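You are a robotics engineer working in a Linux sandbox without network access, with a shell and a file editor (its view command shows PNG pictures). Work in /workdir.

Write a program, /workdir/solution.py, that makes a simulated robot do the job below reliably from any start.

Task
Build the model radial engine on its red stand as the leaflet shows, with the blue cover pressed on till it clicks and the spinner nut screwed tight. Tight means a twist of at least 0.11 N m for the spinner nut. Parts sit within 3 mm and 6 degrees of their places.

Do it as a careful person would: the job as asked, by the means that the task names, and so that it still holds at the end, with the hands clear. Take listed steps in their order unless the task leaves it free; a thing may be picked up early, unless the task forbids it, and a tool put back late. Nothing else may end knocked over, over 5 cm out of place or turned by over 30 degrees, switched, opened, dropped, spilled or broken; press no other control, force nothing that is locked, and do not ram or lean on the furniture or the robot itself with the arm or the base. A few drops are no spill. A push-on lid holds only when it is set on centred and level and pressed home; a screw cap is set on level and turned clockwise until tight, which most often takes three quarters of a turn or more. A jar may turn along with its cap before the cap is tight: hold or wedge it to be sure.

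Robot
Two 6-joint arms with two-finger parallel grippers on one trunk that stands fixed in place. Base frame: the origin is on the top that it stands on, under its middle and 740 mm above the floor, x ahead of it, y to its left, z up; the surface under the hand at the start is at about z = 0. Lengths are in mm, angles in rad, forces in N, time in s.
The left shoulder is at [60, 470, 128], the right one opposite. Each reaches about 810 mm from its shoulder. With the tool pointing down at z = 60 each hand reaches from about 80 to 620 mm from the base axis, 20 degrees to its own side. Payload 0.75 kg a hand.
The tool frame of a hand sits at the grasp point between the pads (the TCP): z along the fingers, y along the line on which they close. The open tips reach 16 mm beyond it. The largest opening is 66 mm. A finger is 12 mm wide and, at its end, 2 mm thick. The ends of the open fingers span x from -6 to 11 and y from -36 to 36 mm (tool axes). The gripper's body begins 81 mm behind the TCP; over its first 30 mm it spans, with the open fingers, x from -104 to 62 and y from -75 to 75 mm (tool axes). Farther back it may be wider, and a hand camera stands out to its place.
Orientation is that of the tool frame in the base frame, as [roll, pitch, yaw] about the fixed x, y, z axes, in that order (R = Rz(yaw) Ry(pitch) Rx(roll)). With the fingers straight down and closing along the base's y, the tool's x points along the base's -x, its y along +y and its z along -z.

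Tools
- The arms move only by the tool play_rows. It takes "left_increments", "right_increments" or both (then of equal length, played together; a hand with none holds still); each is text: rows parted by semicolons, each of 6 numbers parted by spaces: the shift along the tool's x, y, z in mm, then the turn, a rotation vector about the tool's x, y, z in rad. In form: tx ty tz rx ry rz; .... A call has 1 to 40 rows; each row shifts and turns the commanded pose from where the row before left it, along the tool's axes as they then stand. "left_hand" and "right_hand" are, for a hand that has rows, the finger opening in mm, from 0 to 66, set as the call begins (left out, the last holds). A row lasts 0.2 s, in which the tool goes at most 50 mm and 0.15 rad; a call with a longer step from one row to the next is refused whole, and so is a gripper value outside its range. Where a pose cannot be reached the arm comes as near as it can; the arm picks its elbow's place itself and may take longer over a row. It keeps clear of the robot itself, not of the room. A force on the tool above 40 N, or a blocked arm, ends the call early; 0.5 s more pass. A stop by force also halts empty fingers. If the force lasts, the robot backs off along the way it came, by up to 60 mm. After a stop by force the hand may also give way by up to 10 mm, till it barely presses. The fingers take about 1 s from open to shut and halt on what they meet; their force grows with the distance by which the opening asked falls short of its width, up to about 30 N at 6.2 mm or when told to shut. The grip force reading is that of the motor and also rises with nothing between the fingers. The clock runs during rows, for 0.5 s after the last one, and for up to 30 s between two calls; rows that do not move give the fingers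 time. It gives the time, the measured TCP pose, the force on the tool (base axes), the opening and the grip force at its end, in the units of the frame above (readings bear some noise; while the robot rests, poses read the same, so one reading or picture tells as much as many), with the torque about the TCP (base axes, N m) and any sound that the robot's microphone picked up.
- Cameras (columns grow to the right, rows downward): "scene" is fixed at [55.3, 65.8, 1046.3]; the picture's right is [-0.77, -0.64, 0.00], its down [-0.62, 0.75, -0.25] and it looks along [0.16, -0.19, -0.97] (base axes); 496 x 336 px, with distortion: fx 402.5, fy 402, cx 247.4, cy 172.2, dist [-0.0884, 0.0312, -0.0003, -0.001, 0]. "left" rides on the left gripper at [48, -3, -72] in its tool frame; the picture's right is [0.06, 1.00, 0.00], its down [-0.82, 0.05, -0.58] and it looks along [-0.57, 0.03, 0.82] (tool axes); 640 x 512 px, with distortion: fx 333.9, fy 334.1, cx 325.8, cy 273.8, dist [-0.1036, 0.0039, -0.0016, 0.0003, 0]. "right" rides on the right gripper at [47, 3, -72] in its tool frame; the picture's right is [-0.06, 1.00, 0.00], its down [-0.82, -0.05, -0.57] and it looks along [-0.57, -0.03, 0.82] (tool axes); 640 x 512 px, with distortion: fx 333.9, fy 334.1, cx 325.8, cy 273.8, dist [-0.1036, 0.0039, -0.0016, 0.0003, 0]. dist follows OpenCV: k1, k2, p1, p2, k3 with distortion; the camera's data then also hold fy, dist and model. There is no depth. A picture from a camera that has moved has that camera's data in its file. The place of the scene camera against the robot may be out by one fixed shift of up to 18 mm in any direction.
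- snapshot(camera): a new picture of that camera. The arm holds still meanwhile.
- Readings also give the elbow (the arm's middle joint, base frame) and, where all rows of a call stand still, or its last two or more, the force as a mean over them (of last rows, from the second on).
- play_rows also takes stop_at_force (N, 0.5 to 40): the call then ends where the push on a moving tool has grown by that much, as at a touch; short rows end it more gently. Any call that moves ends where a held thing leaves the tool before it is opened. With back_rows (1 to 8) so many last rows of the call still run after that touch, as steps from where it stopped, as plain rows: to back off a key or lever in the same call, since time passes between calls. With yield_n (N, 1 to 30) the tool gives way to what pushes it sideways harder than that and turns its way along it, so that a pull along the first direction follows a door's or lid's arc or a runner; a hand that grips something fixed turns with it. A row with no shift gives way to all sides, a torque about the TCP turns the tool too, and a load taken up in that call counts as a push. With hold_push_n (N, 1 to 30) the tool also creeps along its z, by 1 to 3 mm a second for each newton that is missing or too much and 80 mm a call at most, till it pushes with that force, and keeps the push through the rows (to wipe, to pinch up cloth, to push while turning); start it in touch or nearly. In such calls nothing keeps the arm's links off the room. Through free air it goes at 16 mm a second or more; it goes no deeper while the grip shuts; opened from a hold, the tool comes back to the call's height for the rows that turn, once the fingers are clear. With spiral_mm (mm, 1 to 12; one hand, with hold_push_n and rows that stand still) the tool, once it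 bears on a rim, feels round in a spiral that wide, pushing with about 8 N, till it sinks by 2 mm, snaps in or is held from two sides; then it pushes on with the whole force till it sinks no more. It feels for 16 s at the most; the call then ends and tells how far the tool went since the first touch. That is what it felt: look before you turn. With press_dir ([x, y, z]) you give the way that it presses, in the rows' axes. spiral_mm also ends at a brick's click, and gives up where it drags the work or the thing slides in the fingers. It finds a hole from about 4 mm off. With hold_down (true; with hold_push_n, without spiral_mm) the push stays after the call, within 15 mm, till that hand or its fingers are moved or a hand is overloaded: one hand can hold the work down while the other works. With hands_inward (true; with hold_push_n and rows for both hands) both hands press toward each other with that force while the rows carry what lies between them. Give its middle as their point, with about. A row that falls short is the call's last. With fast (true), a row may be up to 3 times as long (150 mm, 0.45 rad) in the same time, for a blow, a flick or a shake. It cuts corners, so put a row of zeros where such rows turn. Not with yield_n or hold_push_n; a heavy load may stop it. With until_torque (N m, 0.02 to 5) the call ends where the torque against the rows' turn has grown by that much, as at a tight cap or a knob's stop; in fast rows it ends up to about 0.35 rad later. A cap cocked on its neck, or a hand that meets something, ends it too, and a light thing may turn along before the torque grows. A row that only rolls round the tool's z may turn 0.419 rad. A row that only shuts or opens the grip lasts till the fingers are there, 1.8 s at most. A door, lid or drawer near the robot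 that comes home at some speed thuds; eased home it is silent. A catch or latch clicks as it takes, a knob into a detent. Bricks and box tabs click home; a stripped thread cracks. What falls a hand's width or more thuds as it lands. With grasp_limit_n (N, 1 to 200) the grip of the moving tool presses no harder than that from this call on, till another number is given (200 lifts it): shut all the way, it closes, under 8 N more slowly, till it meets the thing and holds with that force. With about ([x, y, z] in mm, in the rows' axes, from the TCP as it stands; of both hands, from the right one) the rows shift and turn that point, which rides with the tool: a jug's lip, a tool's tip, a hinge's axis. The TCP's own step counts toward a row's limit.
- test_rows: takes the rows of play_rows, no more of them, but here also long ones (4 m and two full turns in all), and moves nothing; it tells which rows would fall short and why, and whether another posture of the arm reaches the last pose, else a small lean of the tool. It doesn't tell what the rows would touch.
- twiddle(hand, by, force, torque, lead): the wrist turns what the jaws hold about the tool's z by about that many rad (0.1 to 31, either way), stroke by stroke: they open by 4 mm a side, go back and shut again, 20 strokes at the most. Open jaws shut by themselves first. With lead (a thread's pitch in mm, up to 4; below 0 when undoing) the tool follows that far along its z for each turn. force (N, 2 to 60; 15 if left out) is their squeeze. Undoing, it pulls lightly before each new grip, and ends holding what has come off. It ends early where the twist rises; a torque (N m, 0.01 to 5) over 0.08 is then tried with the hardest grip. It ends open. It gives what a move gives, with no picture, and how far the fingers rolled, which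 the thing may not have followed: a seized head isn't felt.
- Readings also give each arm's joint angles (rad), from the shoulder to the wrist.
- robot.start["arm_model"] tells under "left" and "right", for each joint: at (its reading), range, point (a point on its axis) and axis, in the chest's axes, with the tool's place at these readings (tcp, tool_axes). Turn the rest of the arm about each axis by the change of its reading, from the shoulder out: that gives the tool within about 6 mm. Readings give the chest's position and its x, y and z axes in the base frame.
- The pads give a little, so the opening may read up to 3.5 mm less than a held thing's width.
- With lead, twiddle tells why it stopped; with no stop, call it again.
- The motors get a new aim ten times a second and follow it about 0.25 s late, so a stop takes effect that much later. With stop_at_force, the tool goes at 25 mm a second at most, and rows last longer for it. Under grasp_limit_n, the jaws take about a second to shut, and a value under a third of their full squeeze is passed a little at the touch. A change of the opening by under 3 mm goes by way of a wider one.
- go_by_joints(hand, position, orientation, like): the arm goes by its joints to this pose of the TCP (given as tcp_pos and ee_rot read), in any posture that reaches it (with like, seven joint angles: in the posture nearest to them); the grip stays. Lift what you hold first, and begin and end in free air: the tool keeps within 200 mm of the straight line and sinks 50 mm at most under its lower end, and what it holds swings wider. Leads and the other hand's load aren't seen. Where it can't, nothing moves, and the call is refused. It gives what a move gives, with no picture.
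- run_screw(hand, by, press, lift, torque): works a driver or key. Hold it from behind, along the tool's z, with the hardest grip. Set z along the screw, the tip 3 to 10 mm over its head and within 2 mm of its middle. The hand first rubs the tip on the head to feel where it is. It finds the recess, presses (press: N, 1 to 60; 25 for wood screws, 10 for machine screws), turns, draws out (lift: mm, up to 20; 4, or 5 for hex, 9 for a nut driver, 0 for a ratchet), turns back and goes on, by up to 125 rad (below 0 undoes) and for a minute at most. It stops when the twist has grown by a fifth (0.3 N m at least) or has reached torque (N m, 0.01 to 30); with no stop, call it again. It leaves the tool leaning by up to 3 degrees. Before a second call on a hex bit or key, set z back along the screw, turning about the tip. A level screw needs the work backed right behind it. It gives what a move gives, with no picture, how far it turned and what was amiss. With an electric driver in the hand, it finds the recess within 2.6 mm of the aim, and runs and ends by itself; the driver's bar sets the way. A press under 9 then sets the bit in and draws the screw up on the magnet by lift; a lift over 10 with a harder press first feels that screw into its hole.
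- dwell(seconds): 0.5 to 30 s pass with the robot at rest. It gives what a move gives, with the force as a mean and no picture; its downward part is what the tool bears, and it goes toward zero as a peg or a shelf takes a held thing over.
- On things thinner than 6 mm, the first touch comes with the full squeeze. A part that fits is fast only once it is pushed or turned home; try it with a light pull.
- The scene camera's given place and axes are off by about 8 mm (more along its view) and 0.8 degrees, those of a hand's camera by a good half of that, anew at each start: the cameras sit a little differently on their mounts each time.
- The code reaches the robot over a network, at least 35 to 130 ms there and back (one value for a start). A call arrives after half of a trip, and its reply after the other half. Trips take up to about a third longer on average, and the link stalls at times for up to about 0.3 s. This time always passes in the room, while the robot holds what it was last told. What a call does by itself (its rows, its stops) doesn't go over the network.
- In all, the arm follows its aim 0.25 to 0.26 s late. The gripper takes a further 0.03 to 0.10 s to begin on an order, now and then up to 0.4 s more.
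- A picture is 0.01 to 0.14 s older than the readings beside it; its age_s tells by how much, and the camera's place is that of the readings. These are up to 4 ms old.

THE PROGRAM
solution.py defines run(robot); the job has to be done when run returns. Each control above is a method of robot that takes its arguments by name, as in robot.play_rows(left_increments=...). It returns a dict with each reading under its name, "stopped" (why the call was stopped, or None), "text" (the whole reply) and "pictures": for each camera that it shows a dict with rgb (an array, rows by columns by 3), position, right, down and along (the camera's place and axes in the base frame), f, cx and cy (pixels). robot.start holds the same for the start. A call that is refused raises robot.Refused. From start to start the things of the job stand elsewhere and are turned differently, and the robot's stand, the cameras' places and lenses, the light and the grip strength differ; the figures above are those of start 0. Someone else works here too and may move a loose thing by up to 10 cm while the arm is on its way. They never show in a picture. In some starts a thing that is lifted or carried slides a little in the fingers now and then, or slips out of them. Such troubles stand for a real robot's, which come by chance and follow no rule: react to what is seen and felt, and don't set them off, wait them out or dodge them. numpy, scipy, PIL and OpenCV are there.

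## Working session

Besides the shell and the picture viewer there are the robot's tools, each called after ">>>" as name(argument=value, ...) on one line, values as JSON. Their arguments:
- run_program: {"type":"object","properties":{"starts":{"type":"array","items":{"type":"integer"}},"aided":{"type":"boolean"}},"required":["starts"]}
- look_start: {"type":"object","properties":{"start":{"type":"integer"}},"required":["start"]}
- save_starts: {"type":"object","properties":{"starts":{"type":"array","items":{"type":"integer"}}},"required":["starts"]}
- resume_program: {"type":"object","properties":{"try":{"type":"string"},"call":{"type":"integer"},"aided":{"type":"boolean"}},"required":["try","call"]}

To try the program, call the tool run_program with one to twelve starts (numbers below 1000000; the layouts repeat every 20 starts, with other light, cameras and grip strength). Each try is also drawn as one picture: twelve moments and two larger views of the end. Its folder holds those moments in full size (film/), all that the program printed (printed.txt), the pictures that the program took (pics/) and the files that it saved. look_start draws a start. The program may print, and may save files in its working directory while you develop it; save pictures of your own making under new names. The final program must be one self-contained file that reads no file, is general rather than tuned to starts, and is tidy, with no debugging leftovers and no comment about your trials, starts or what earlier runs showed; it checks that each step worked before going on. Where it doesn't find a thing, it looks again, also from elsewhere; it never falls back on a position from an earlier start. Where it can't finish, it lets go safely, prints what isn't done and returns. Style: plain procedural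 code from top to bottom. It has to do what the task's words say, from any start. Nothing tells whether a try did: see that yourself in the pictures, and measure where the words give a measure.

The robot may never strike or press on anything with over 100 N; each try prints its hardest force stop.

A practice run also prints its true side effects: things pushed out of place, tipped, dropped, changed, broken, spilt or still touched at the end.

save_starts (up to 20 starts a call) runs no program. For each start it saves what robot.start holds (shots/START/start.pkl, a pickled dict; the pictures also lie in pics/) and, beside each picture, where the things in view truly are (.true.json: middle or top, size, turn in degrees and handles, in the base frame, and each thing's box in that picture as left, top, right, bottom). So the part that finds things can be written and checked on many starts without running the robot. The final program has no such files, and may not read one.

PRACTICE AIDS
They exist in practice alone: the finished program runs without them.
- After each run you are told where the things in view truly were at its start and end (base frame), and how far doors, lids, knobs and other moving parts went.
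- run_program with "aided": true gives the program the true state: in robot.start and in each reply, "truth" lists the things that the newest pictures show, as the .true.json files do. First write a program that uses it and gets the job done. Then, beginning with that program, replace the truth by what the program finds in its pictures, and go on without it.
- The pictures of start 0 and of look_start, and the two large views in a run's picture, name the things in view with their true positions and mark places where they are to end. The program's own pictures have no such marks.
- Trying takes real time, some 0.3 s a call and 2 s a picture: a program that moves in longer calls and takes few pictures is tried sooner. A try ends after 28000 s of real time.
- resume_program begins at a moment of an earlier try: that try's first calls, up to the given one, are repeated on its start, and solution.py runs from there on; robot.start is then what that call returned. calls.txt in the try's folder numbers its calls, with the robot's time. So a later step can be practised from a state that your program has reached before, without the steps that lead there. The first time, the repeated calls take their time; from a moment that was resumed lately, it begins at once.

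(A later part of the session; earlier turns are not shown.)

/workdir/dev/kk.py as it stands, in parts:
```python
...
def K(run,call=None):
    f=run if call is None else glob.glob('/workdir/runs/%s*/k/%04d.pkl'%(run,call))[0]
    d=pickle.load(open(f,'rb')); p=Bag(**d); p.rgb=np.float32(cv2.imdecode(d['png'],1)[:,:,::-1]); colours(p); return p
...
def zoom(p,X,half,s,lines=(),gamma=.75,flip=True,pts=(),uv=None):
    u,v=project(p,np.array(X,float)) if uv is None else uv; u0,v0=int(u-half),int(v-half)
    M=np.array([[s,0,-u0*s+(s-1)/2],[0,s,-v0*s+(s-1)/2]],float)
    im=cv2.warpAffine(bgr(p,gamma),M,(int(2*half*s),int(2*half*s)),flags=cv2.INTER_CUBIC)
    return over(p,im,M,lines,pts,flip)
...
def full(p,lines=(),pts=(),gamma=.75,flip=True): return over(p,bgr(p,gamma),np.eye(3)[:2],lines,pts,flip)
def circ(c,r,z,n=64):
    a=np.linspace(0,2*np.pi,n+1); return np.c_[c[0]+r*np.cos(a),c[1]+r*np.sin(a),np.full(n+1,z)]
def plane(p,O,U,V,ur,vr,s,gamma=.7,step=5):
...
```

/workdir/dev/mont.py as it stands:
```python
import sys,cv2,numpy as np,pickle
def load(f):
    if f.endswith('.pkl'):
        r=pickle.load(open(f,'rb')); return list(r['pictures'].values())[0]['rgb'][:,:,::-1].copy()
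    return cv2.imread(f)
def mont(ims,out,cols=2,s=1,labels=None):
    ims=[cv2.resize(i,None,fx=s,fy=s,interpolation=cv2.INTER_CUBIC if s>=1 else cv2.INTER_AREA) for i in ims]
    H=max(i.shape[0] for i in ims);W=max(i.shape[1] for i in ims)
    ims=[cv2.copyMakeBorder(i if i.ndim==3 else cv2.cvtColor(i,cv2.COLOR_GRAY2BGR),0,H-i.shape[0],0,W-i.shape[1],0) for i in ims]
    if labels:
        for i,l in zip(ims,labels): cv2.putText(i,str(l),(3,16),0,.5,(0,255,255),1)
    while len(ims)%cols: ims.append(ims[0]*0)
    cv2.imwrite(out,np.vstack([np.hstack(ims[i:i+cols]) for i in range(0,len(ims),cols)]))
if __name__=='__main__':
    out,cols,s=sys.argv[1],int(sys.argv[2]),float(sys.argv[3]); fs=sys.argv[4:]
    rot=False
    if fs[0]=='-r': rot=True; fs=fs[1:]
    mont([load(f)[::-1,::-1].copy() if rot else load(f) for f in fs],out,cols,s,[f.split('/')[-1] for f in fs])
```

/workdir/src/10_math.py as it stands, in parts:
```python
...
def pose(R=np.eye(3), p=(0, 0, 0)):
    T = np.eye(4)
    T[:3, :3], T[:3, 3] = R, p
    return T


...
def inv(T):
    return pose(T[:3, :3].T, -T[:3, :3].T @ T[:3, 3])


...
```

View /workdir/v/a.png

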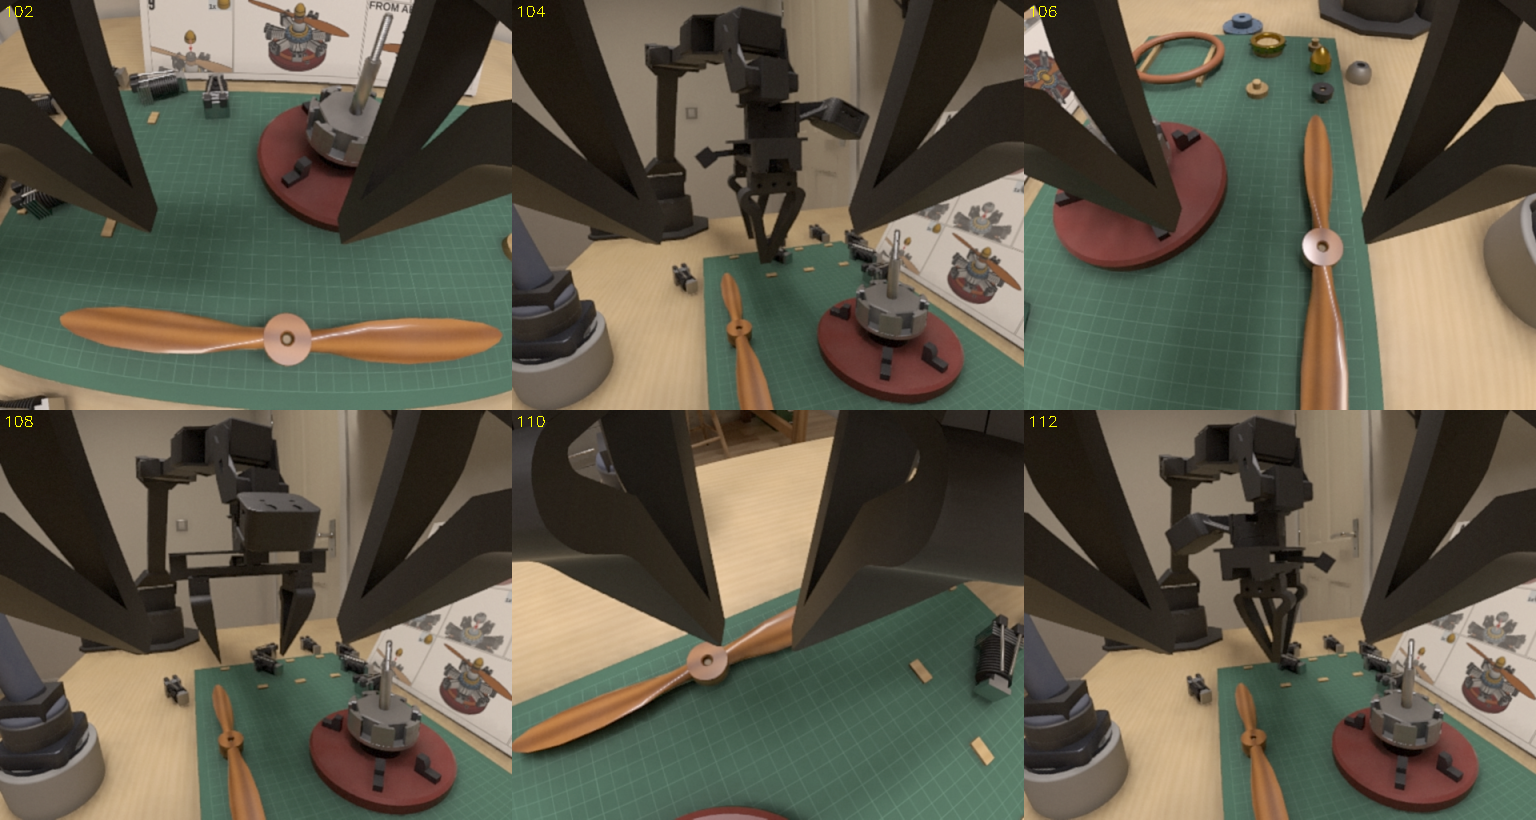

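```bash
cd /workdir/dev; cat > /tmp/g.py <<'EOF'
from kk import *
ims=[]
for l,r,ax in((102,104,0),(106,108,1),(110,112,0)):
    a,b=K('006',l),K('006',r); T=a.camera@inv(a.mount)
    print(T[:3,3],a.width)
    ims.append(plane(b,T[:3,3],T[:3,ax],-T[:3,2],(-125,125),(-30,220),2.6,gamma=.45,step=20))
mont(ims,'../v/a.png',3,1)
EOF
PYTHONPATH=. python3 /tmp/g.py
```

```text
Traceback (most recent call last):
  File "/tmp/g.py", line 1, in <module>
    from kk import *
  File "/workdir/dev/kk.py", line 5, in <module>
    exec(compile(_src,'src','exec'))
    ~~~~^^^^^^^^^^^^^^^^^^^^^^^^^^^^
  File "src", line 3, in <module>
    sys.path.insert(0,'/workdir/dev')
    ^^^^^^^^^^
ModuleNotFoundError: No module named 'cv2'
```

View /workdir/v/a.png

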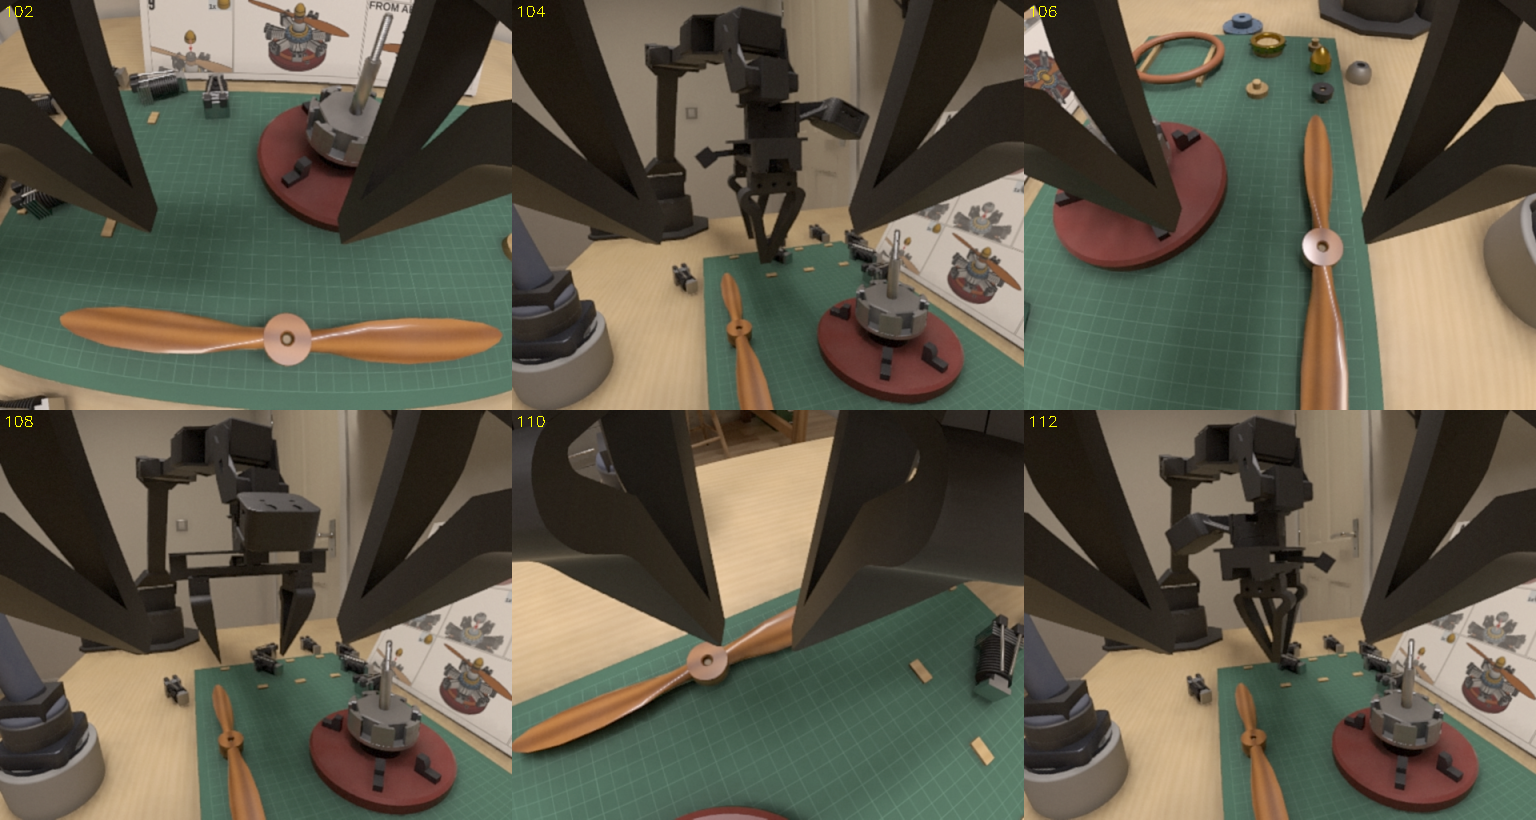

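```bash
cd /workdir; echo $PYTHONPATH; cat > py <<'EOF'
#!/bin/bash
cd /workdir/dev; PYTHONPATH=/workdir/dev:$PYTHONPATH OMP_NUM_THREADS=1 OPENBLAS_NUM_THREADS=1 exec python3 "$@"
EOF
chmod +x py; ./py /tmp/g.py
```

```text
[-109.51   70.05  119.1 ] 66.1
[-112.09   69.09  119.55] 66.1
[-111.27   71.39  120.47] 24.4
```

View /workdir/v/a.png

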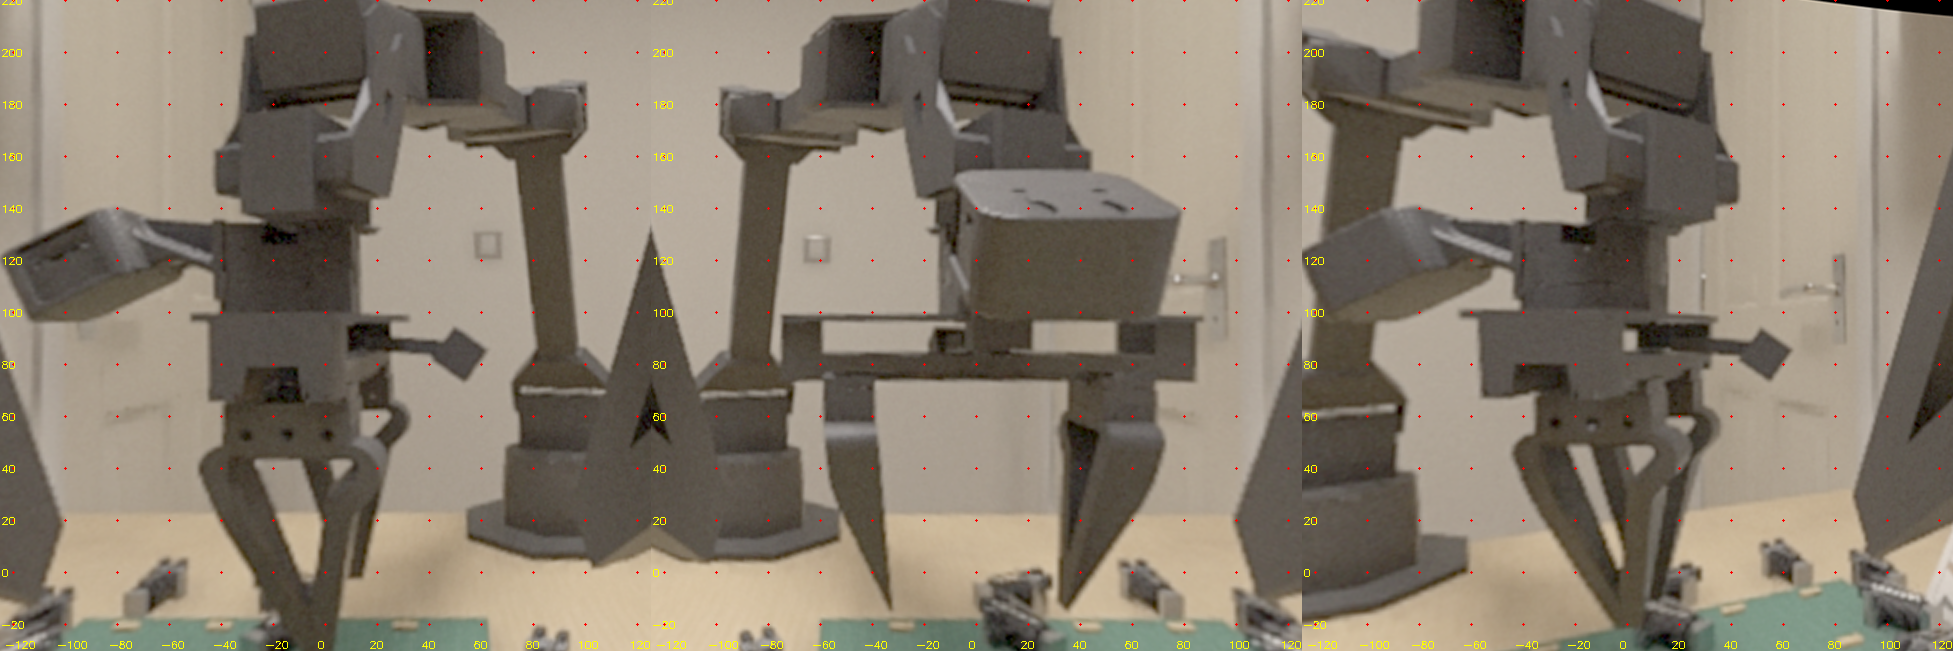

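```bash
cd /workdir; cat > /tmp/g.py <<'EOF'
from kk import *
cs=[116,119,121,123,125,127,129,131,133,135,137]
ims=[]
for c in cs:
    p=K('006',c); t=[t for t in p.truth if t['name']=='finned cylinder' and abs(t['centre'][0]-272)<15 and abs(t['centre'][1]-179)<15]
    print(c,p.camera[:3,3],t and {k:v for k,v in t[0].items()})
    ims.append(zoom(p,(-51,229,25),100,2.4,gamma=.55))
mont(ims,'../v/a.png',4,1,cs)
EOF
./py /tmp/g.py
```

```text
116 [-42.23 228.38 134.97] {'name': 'finned cylinder', 'centre': [272.0, 179.0, 25.0], 'size': [57.0, 25.0, 28.0], 'yaw': 120.0, 'tilt': 0, 'foot_top_z': [11.0, 39.0]}
119 [-52.23 235.9  137.15] {'name': 'finned cylinder', 'centre': [275.0, 180.0, 25.0], 'size': [57.0, 25.0, 28.0], 'yaw': 110.0, 'tilt': 0, 'foot_top_z': [11.0, 39.0]}
121 [-56.61 227.16 138.78] {'name': 'finned cylinder', 'centre': [275.0, 180.0, 25.0], 'size': [57.0, 25.0, 28.0], 'yaw': 110.0, 'tilt': 0, 'foot_top_z': [11.0, 39.0]}
123 [-49.95 222.46 137.27] {'name': 'finned cylinder', 'centre': [275.0, 180.0, 25.0], 'size': [57.0, 25.0, 28.0], 'yaw': 110.0, 'tilt': 0, 'foot_top_z': [11.0, 39.0]}
125 [ 12.88 271.89 127.37] {'name': 'finned cylinder', 'centre': [275.0, 180.0, 25.0], 'size': [57.0, 25.0, 28.0], 'yaw': 110.0, 'tilt': 0, 'foot_top_z': [11.0, 39.0]}
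127 [-93.08 293.28 127.62] {'name': 'finned cylinder', 'centre': [275.0, 180.0, 25.0], 'size': [57.0, 25.0, 28.0], 'yaw': 110.0, 'tilt': 0, 'foot_top_z': [11.0, 39.0]}
129 [-116.52  187.31  127.29] {'name': 'finned cylinder', 'centre': [275.0, 180.0, 25.0], 'size': [57.0, 25.0, 28.0], 'yaw': 110.0, 'tilt': 0, 'foot_top_z': [11.0, 39.0]}
131 [ 39.73 207.51 107.05] {'name': 'finned cylinder', 'centre': [275.0, 180.0, 25.0], 'size': [57.0, 25.0, 28.0], 'yaw': 110.0, 'tilt': 0, 'foot_top_z': [11.0, 39.0]}
133 [-29.92 319.57 105.23] {'name': 'finned cylinder', 'centre': [275.0, 180.0, 25.0], 'size': [57.0, 25.0, 28.0], 'yaw': 110.0, 'tilt': 0, 'foot_top_z': [11.0, 39.0]}
135 [-142.66  250.33  105.56] {'name': 'finned cylinder', 'centre': [275.0, 180.0, 25.0], 'size': [57.0, 25.0, 28.0], 'yaw': 110.0, 'tilt': 0, 'foot_top_z': [11.0, 39.0]}
137 [-74.77 136.14 106.95] {'name': 'finned cylinder', 'centre': [275.0, 180.0, 25.0], 'size': [57.0, 25.0, 28.0], 'yaw': 110.0, 'tilt': 0, 'foot_top_z': [11.0, 39.0]}
```

View /workdir/v/a.png

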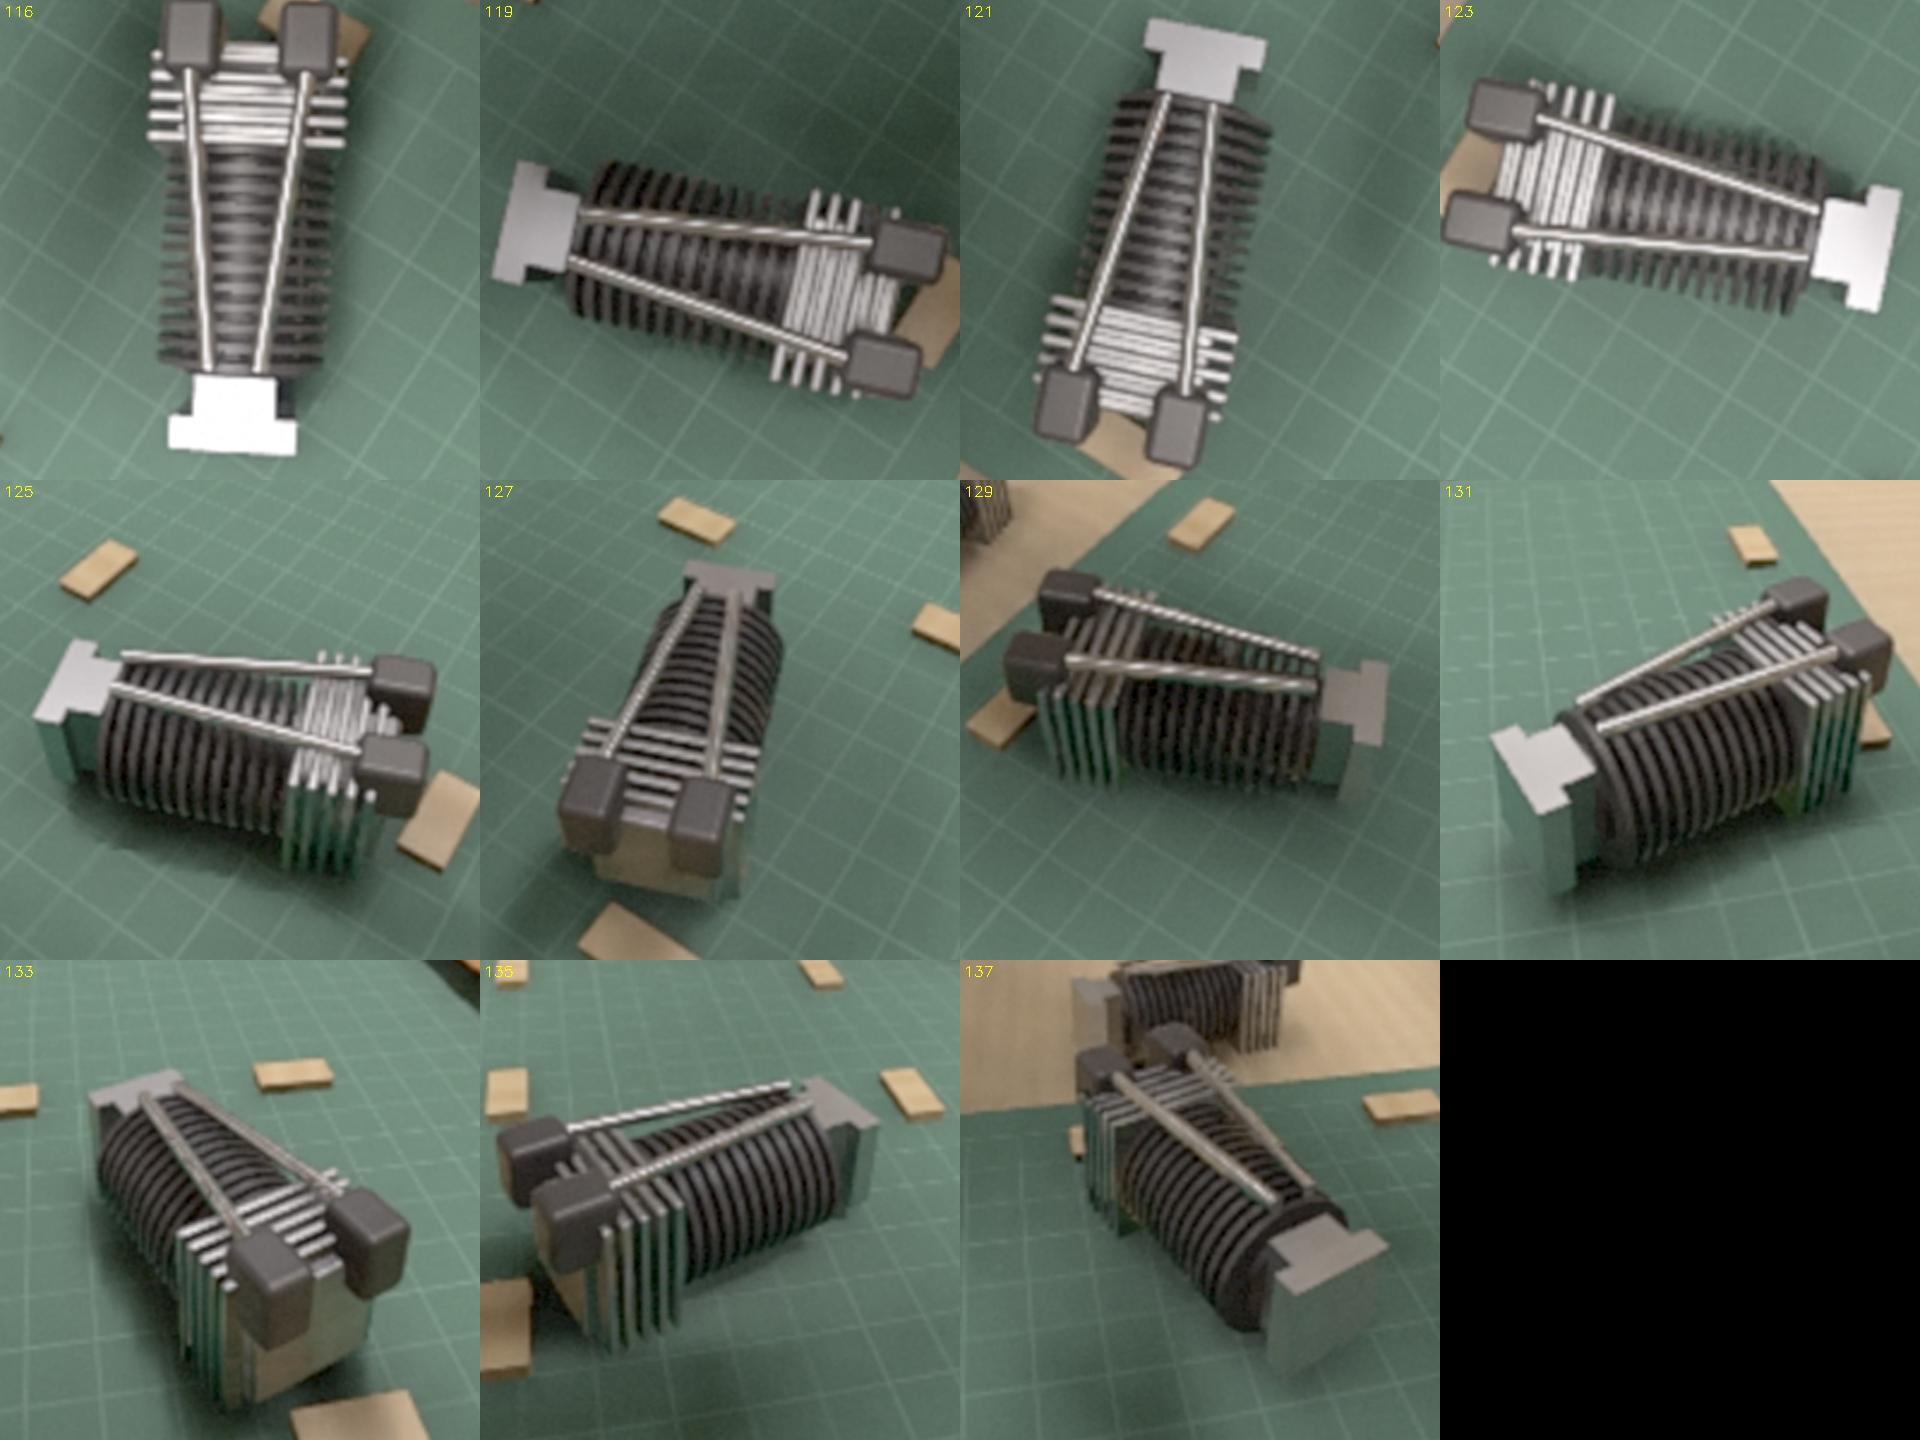

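```bash
cd /workdir; cat >> dev/kk.py <<'EOF'
def old_pics():
    out={}
    for k,p in pickle.load(open('/workdir/dev/pics4.pkl','rb')).items():
        out[k]=Bag(rgb=np.float32(p['rgb']),K=p['K'],dist=p['D'],camera=pose(p['R'],p['c']),truth=p.get('truth'))
    return out
EOF
cat > /tmp/g.py <<'EOF'
from kk import *
P=old_pics()
for k,p in P.items(): print(k,p.camera[:3,3])
ks=[k for k in P if k.startswith('part')]
mont([full(P[k]) for k in ks],'../v/a.png',3,1,ks)
EOF
./py /tmp/g.py; grep -A17 "== start 16" truth_all.txt
```

```text
case0 [373.85 -79.63 240.29]
case1 [284.49 -45.88 172.53]
case2 [ 312.42 -104.73  175.92]
case3 [ 372.54 -128.63  190.86]
case4 [ 302.49 -171.02  126.07]
case5 [ 394.78 -193.59  117.26]
case6 [ 486.46 -139.38  115.82]
leaf3 [ 406.   -136.55  114.24]
leaf4 [401.35 -88.34 122.76]
part0 [ 284.78 -188.1   143.62]
part1 [ 207.56 -183.49  108.33]
part2 [ 282.39 -284.63  140.33]
part3 [ 205.33 -281.83  106.26]
part4 [ 216.72 -210.62  141.32]
part5 [ 138.88 -202.61  107.13]
part6 [ 149.94 -211.42  124.82]
part7 [  67.34 -202.31   89.36]
cyl0 [233.76 194.62 151.92]
cyl1 [159.91 192.7  111.85]
cyl2 [193.35 262.73 114.38]
cyl3 [231.02 286.46 100.86]
cyl4 [287.66 257.75 117.75]
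cyl5 [150.32 129.14 149.49]
cyl6 [107.78 194.2  114.36]
cyl7 [221.68  -4.2  198.69]
cyl8 [130.    30.87 150.24]
== start 16 [337.2, 109.8, 234.2] [294.2, -196.6, 275.9] [-0.1, 0.1, 128] 
    blue cover     [293, -186, 28] yaw -90 tilt 0 [18, 38] 
    crankcase      [373, -50, 73] yaw -90 tilt 0 [11, 134] 
    engine project [335, -50, 13] yaw -90 tilt 0 [0, 26] 
    exhaust ring   [401, -246, 23] yaw -90 tilt 0 [18, 28] 
    finned cylinde [155, 127, 12] yaw 33 tilt 90 [-1, 25] 
    finned cylinde [159, 7, 14] yaw 107 tilt 0 [0, 28] 
    finned cylinde [240, 259, 14] yaw 27 tilt 0 [0, 28] 
    finned cylinde [242, 194, 25] yaw -2 tilt 0 [11, 39] 
    finned cylinde [386, 264, 14] yaw -34 tilt 0 [0, 28] 
    finned cylinde [405, 126, 27] yaw -145 tilt 4 [11, 43] 
    finned cylinde [472, 258, 14] yaw -20 tilt 0 [0, 28] 
    gear housing   [155, -206, 9] yaw 68 tilt 0 [0, 19] 
    hub spacer     [223, -178, 22] yaw -90 tilt 0 [18, 26] 
    ignition ring  [289, -282, 23] yaw -90 tilt 0 [18, 27] 
    spinner nut    [223, -234, 30] yaw -90 tilt 0 [18, 42] 
    wooden propell [231, -2, 24] yaw -90 tilt 0 [18, 30] 
== start 17 [349.8, 57.3, 233.6] [307.3, -284.7, 306.6] [-0, 0.1, 128] 
```

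View /workdir/v/a.png

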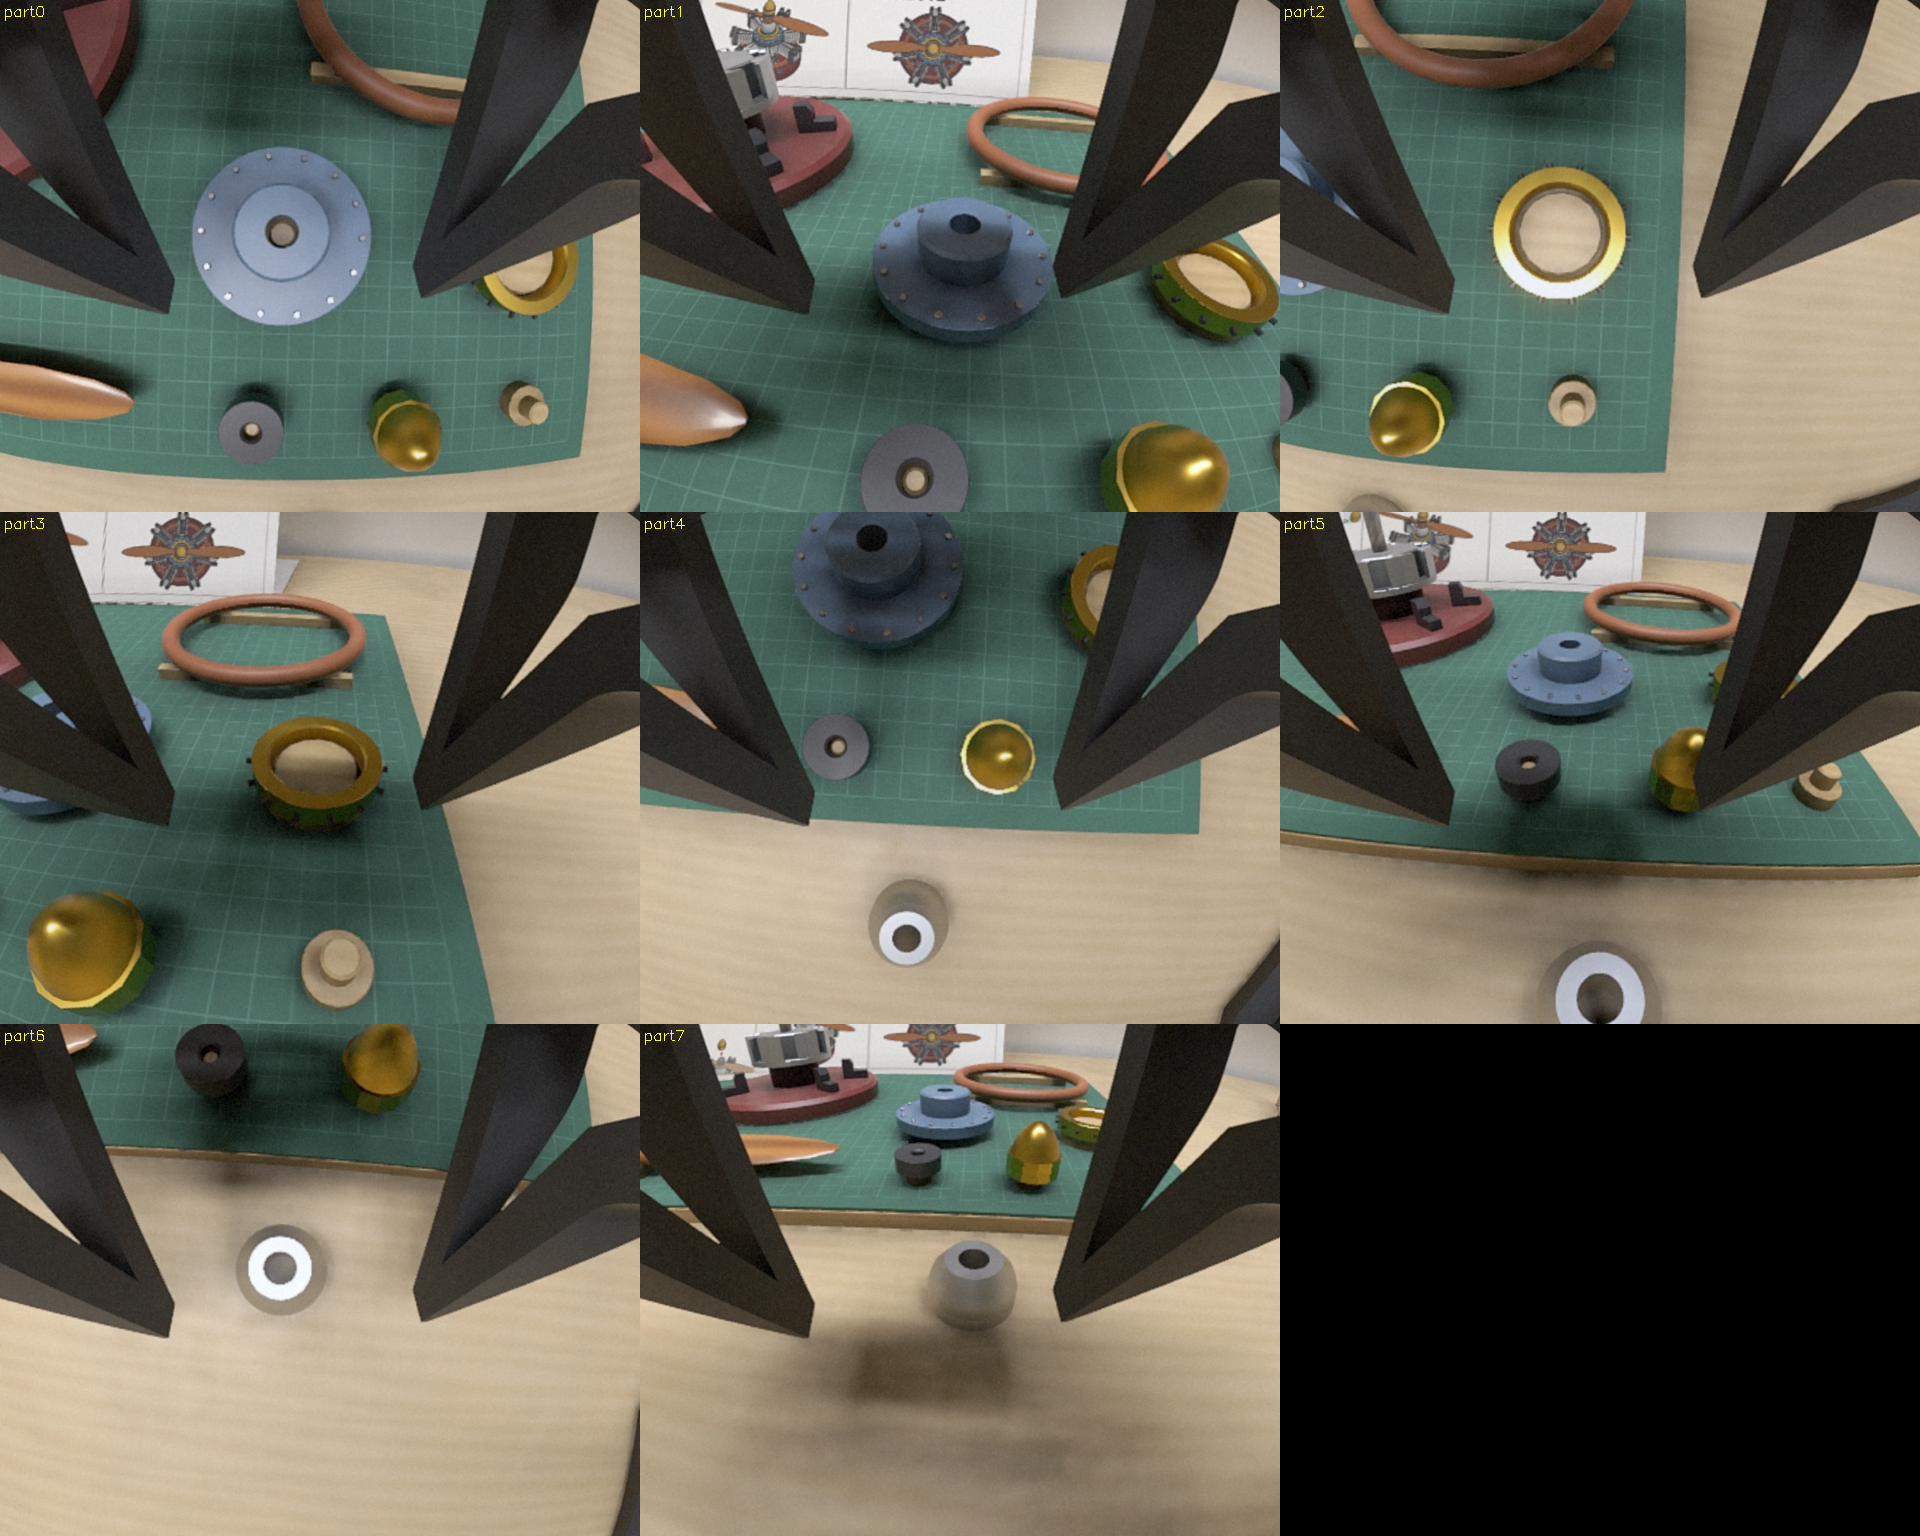

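```bash
cd /workdir; cat > /tmp/g.py <<'EOF'
from kk import *
P=old_pics()
def rings(c,prof): return [circ(c,r,z) for r,z in prof]
ims=[]
cov=[(32,23),(32,27),(15,27),(15,38),(5.5,38)]
for k in ('part0','part1','part4','part5'): ims.append(zoom(P[k],(293,-186,28),100 if k!='part5' else 70,2.4 if k!='part5' else 3.43,rings((293,-186),cov),gamma=.6))
ig=[(22.5,18),(22.5,27),(15.5,27)]
for k in ('part2','part3'): ims.append(zoom(P[k],(289,-282,23),80,3,rings((289,-282),ig),gamma=.6))
sp=[(11.5,18),(11.5,26),(3.5,26)];nu=[(13,18),(13,27),(11,33),(6,40)]
for k in ('part4','part5','part7'): 
    h=48;ims.append(zoom(P[k],(223,-178,22),h,5,rings((223,-178),sp),gamma=.6));
    if k!='part5':ims.append(zoom(P[k],(223,-234,30),h,5,rings((223,-234),nu),gamma=.6))
ho=[(16,0),(10,18),(5.5,18)]
for k in ('part6','part7','part4'): ims.append(zoom(P[k],(155,-206,9),60,4,rings((155,-206),ho),gamma=1))
ex=[(61.5,23),(51.5,23)]
ims.append(zoom(P['part3'],(401,-246,23),120,2,rings((401,-246),ex),gamma=.6))
mont(ims,'../v/a.png',4,1)
EOF
./py /tmp/g.py
```

```text
(no output)
```

View /workdir/v/a.png

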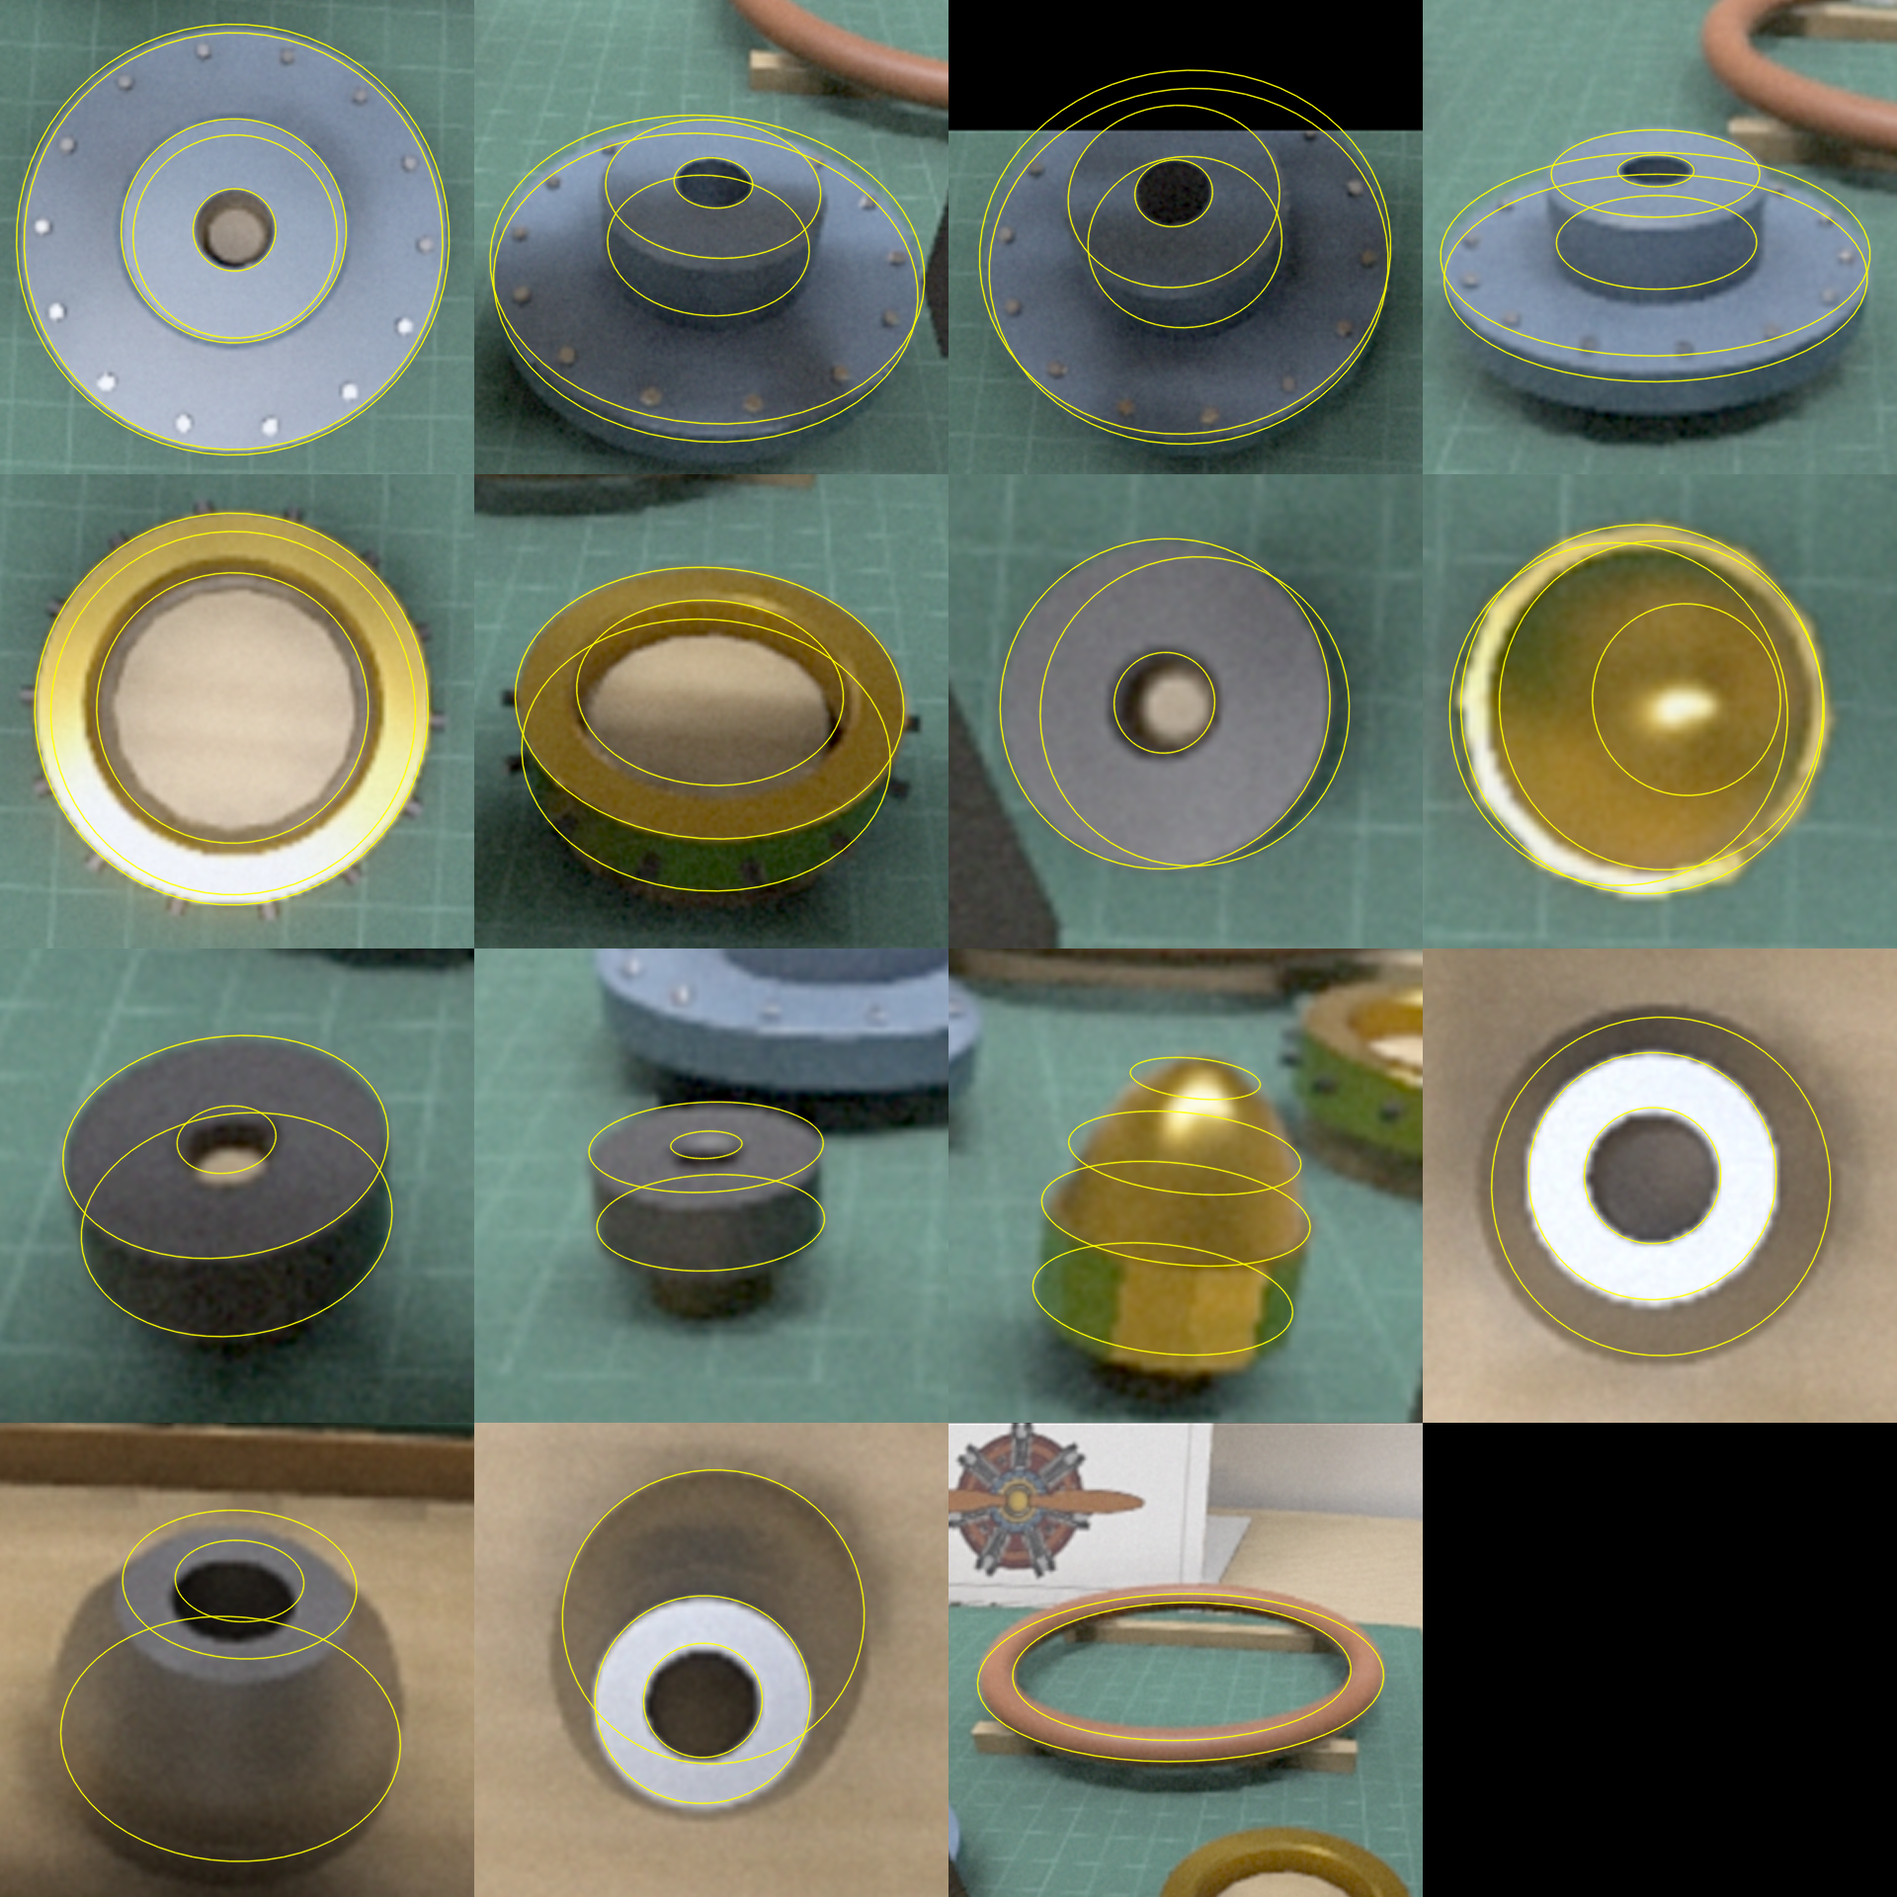

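```bash
cd /workdir; cat > /tmp/g.py <<'EOF'
from kk import *
ims=[]
for c in (4,6,10,12):
    p=K('006',c); ims.append(full(p,[circ((0,0),70,11),circ((0,0),70,21)]))
for c in (4,6,10,12):
    p=K('006',c); ims.append(np.uint8(np.dstack([p.red*0,p.green,p.red])*255)[::-1,::-1].copy())
mont(ims,'../v/a.png',4,.75)
EOF
./py /tmp/g.py
```

```text
(no output)
```

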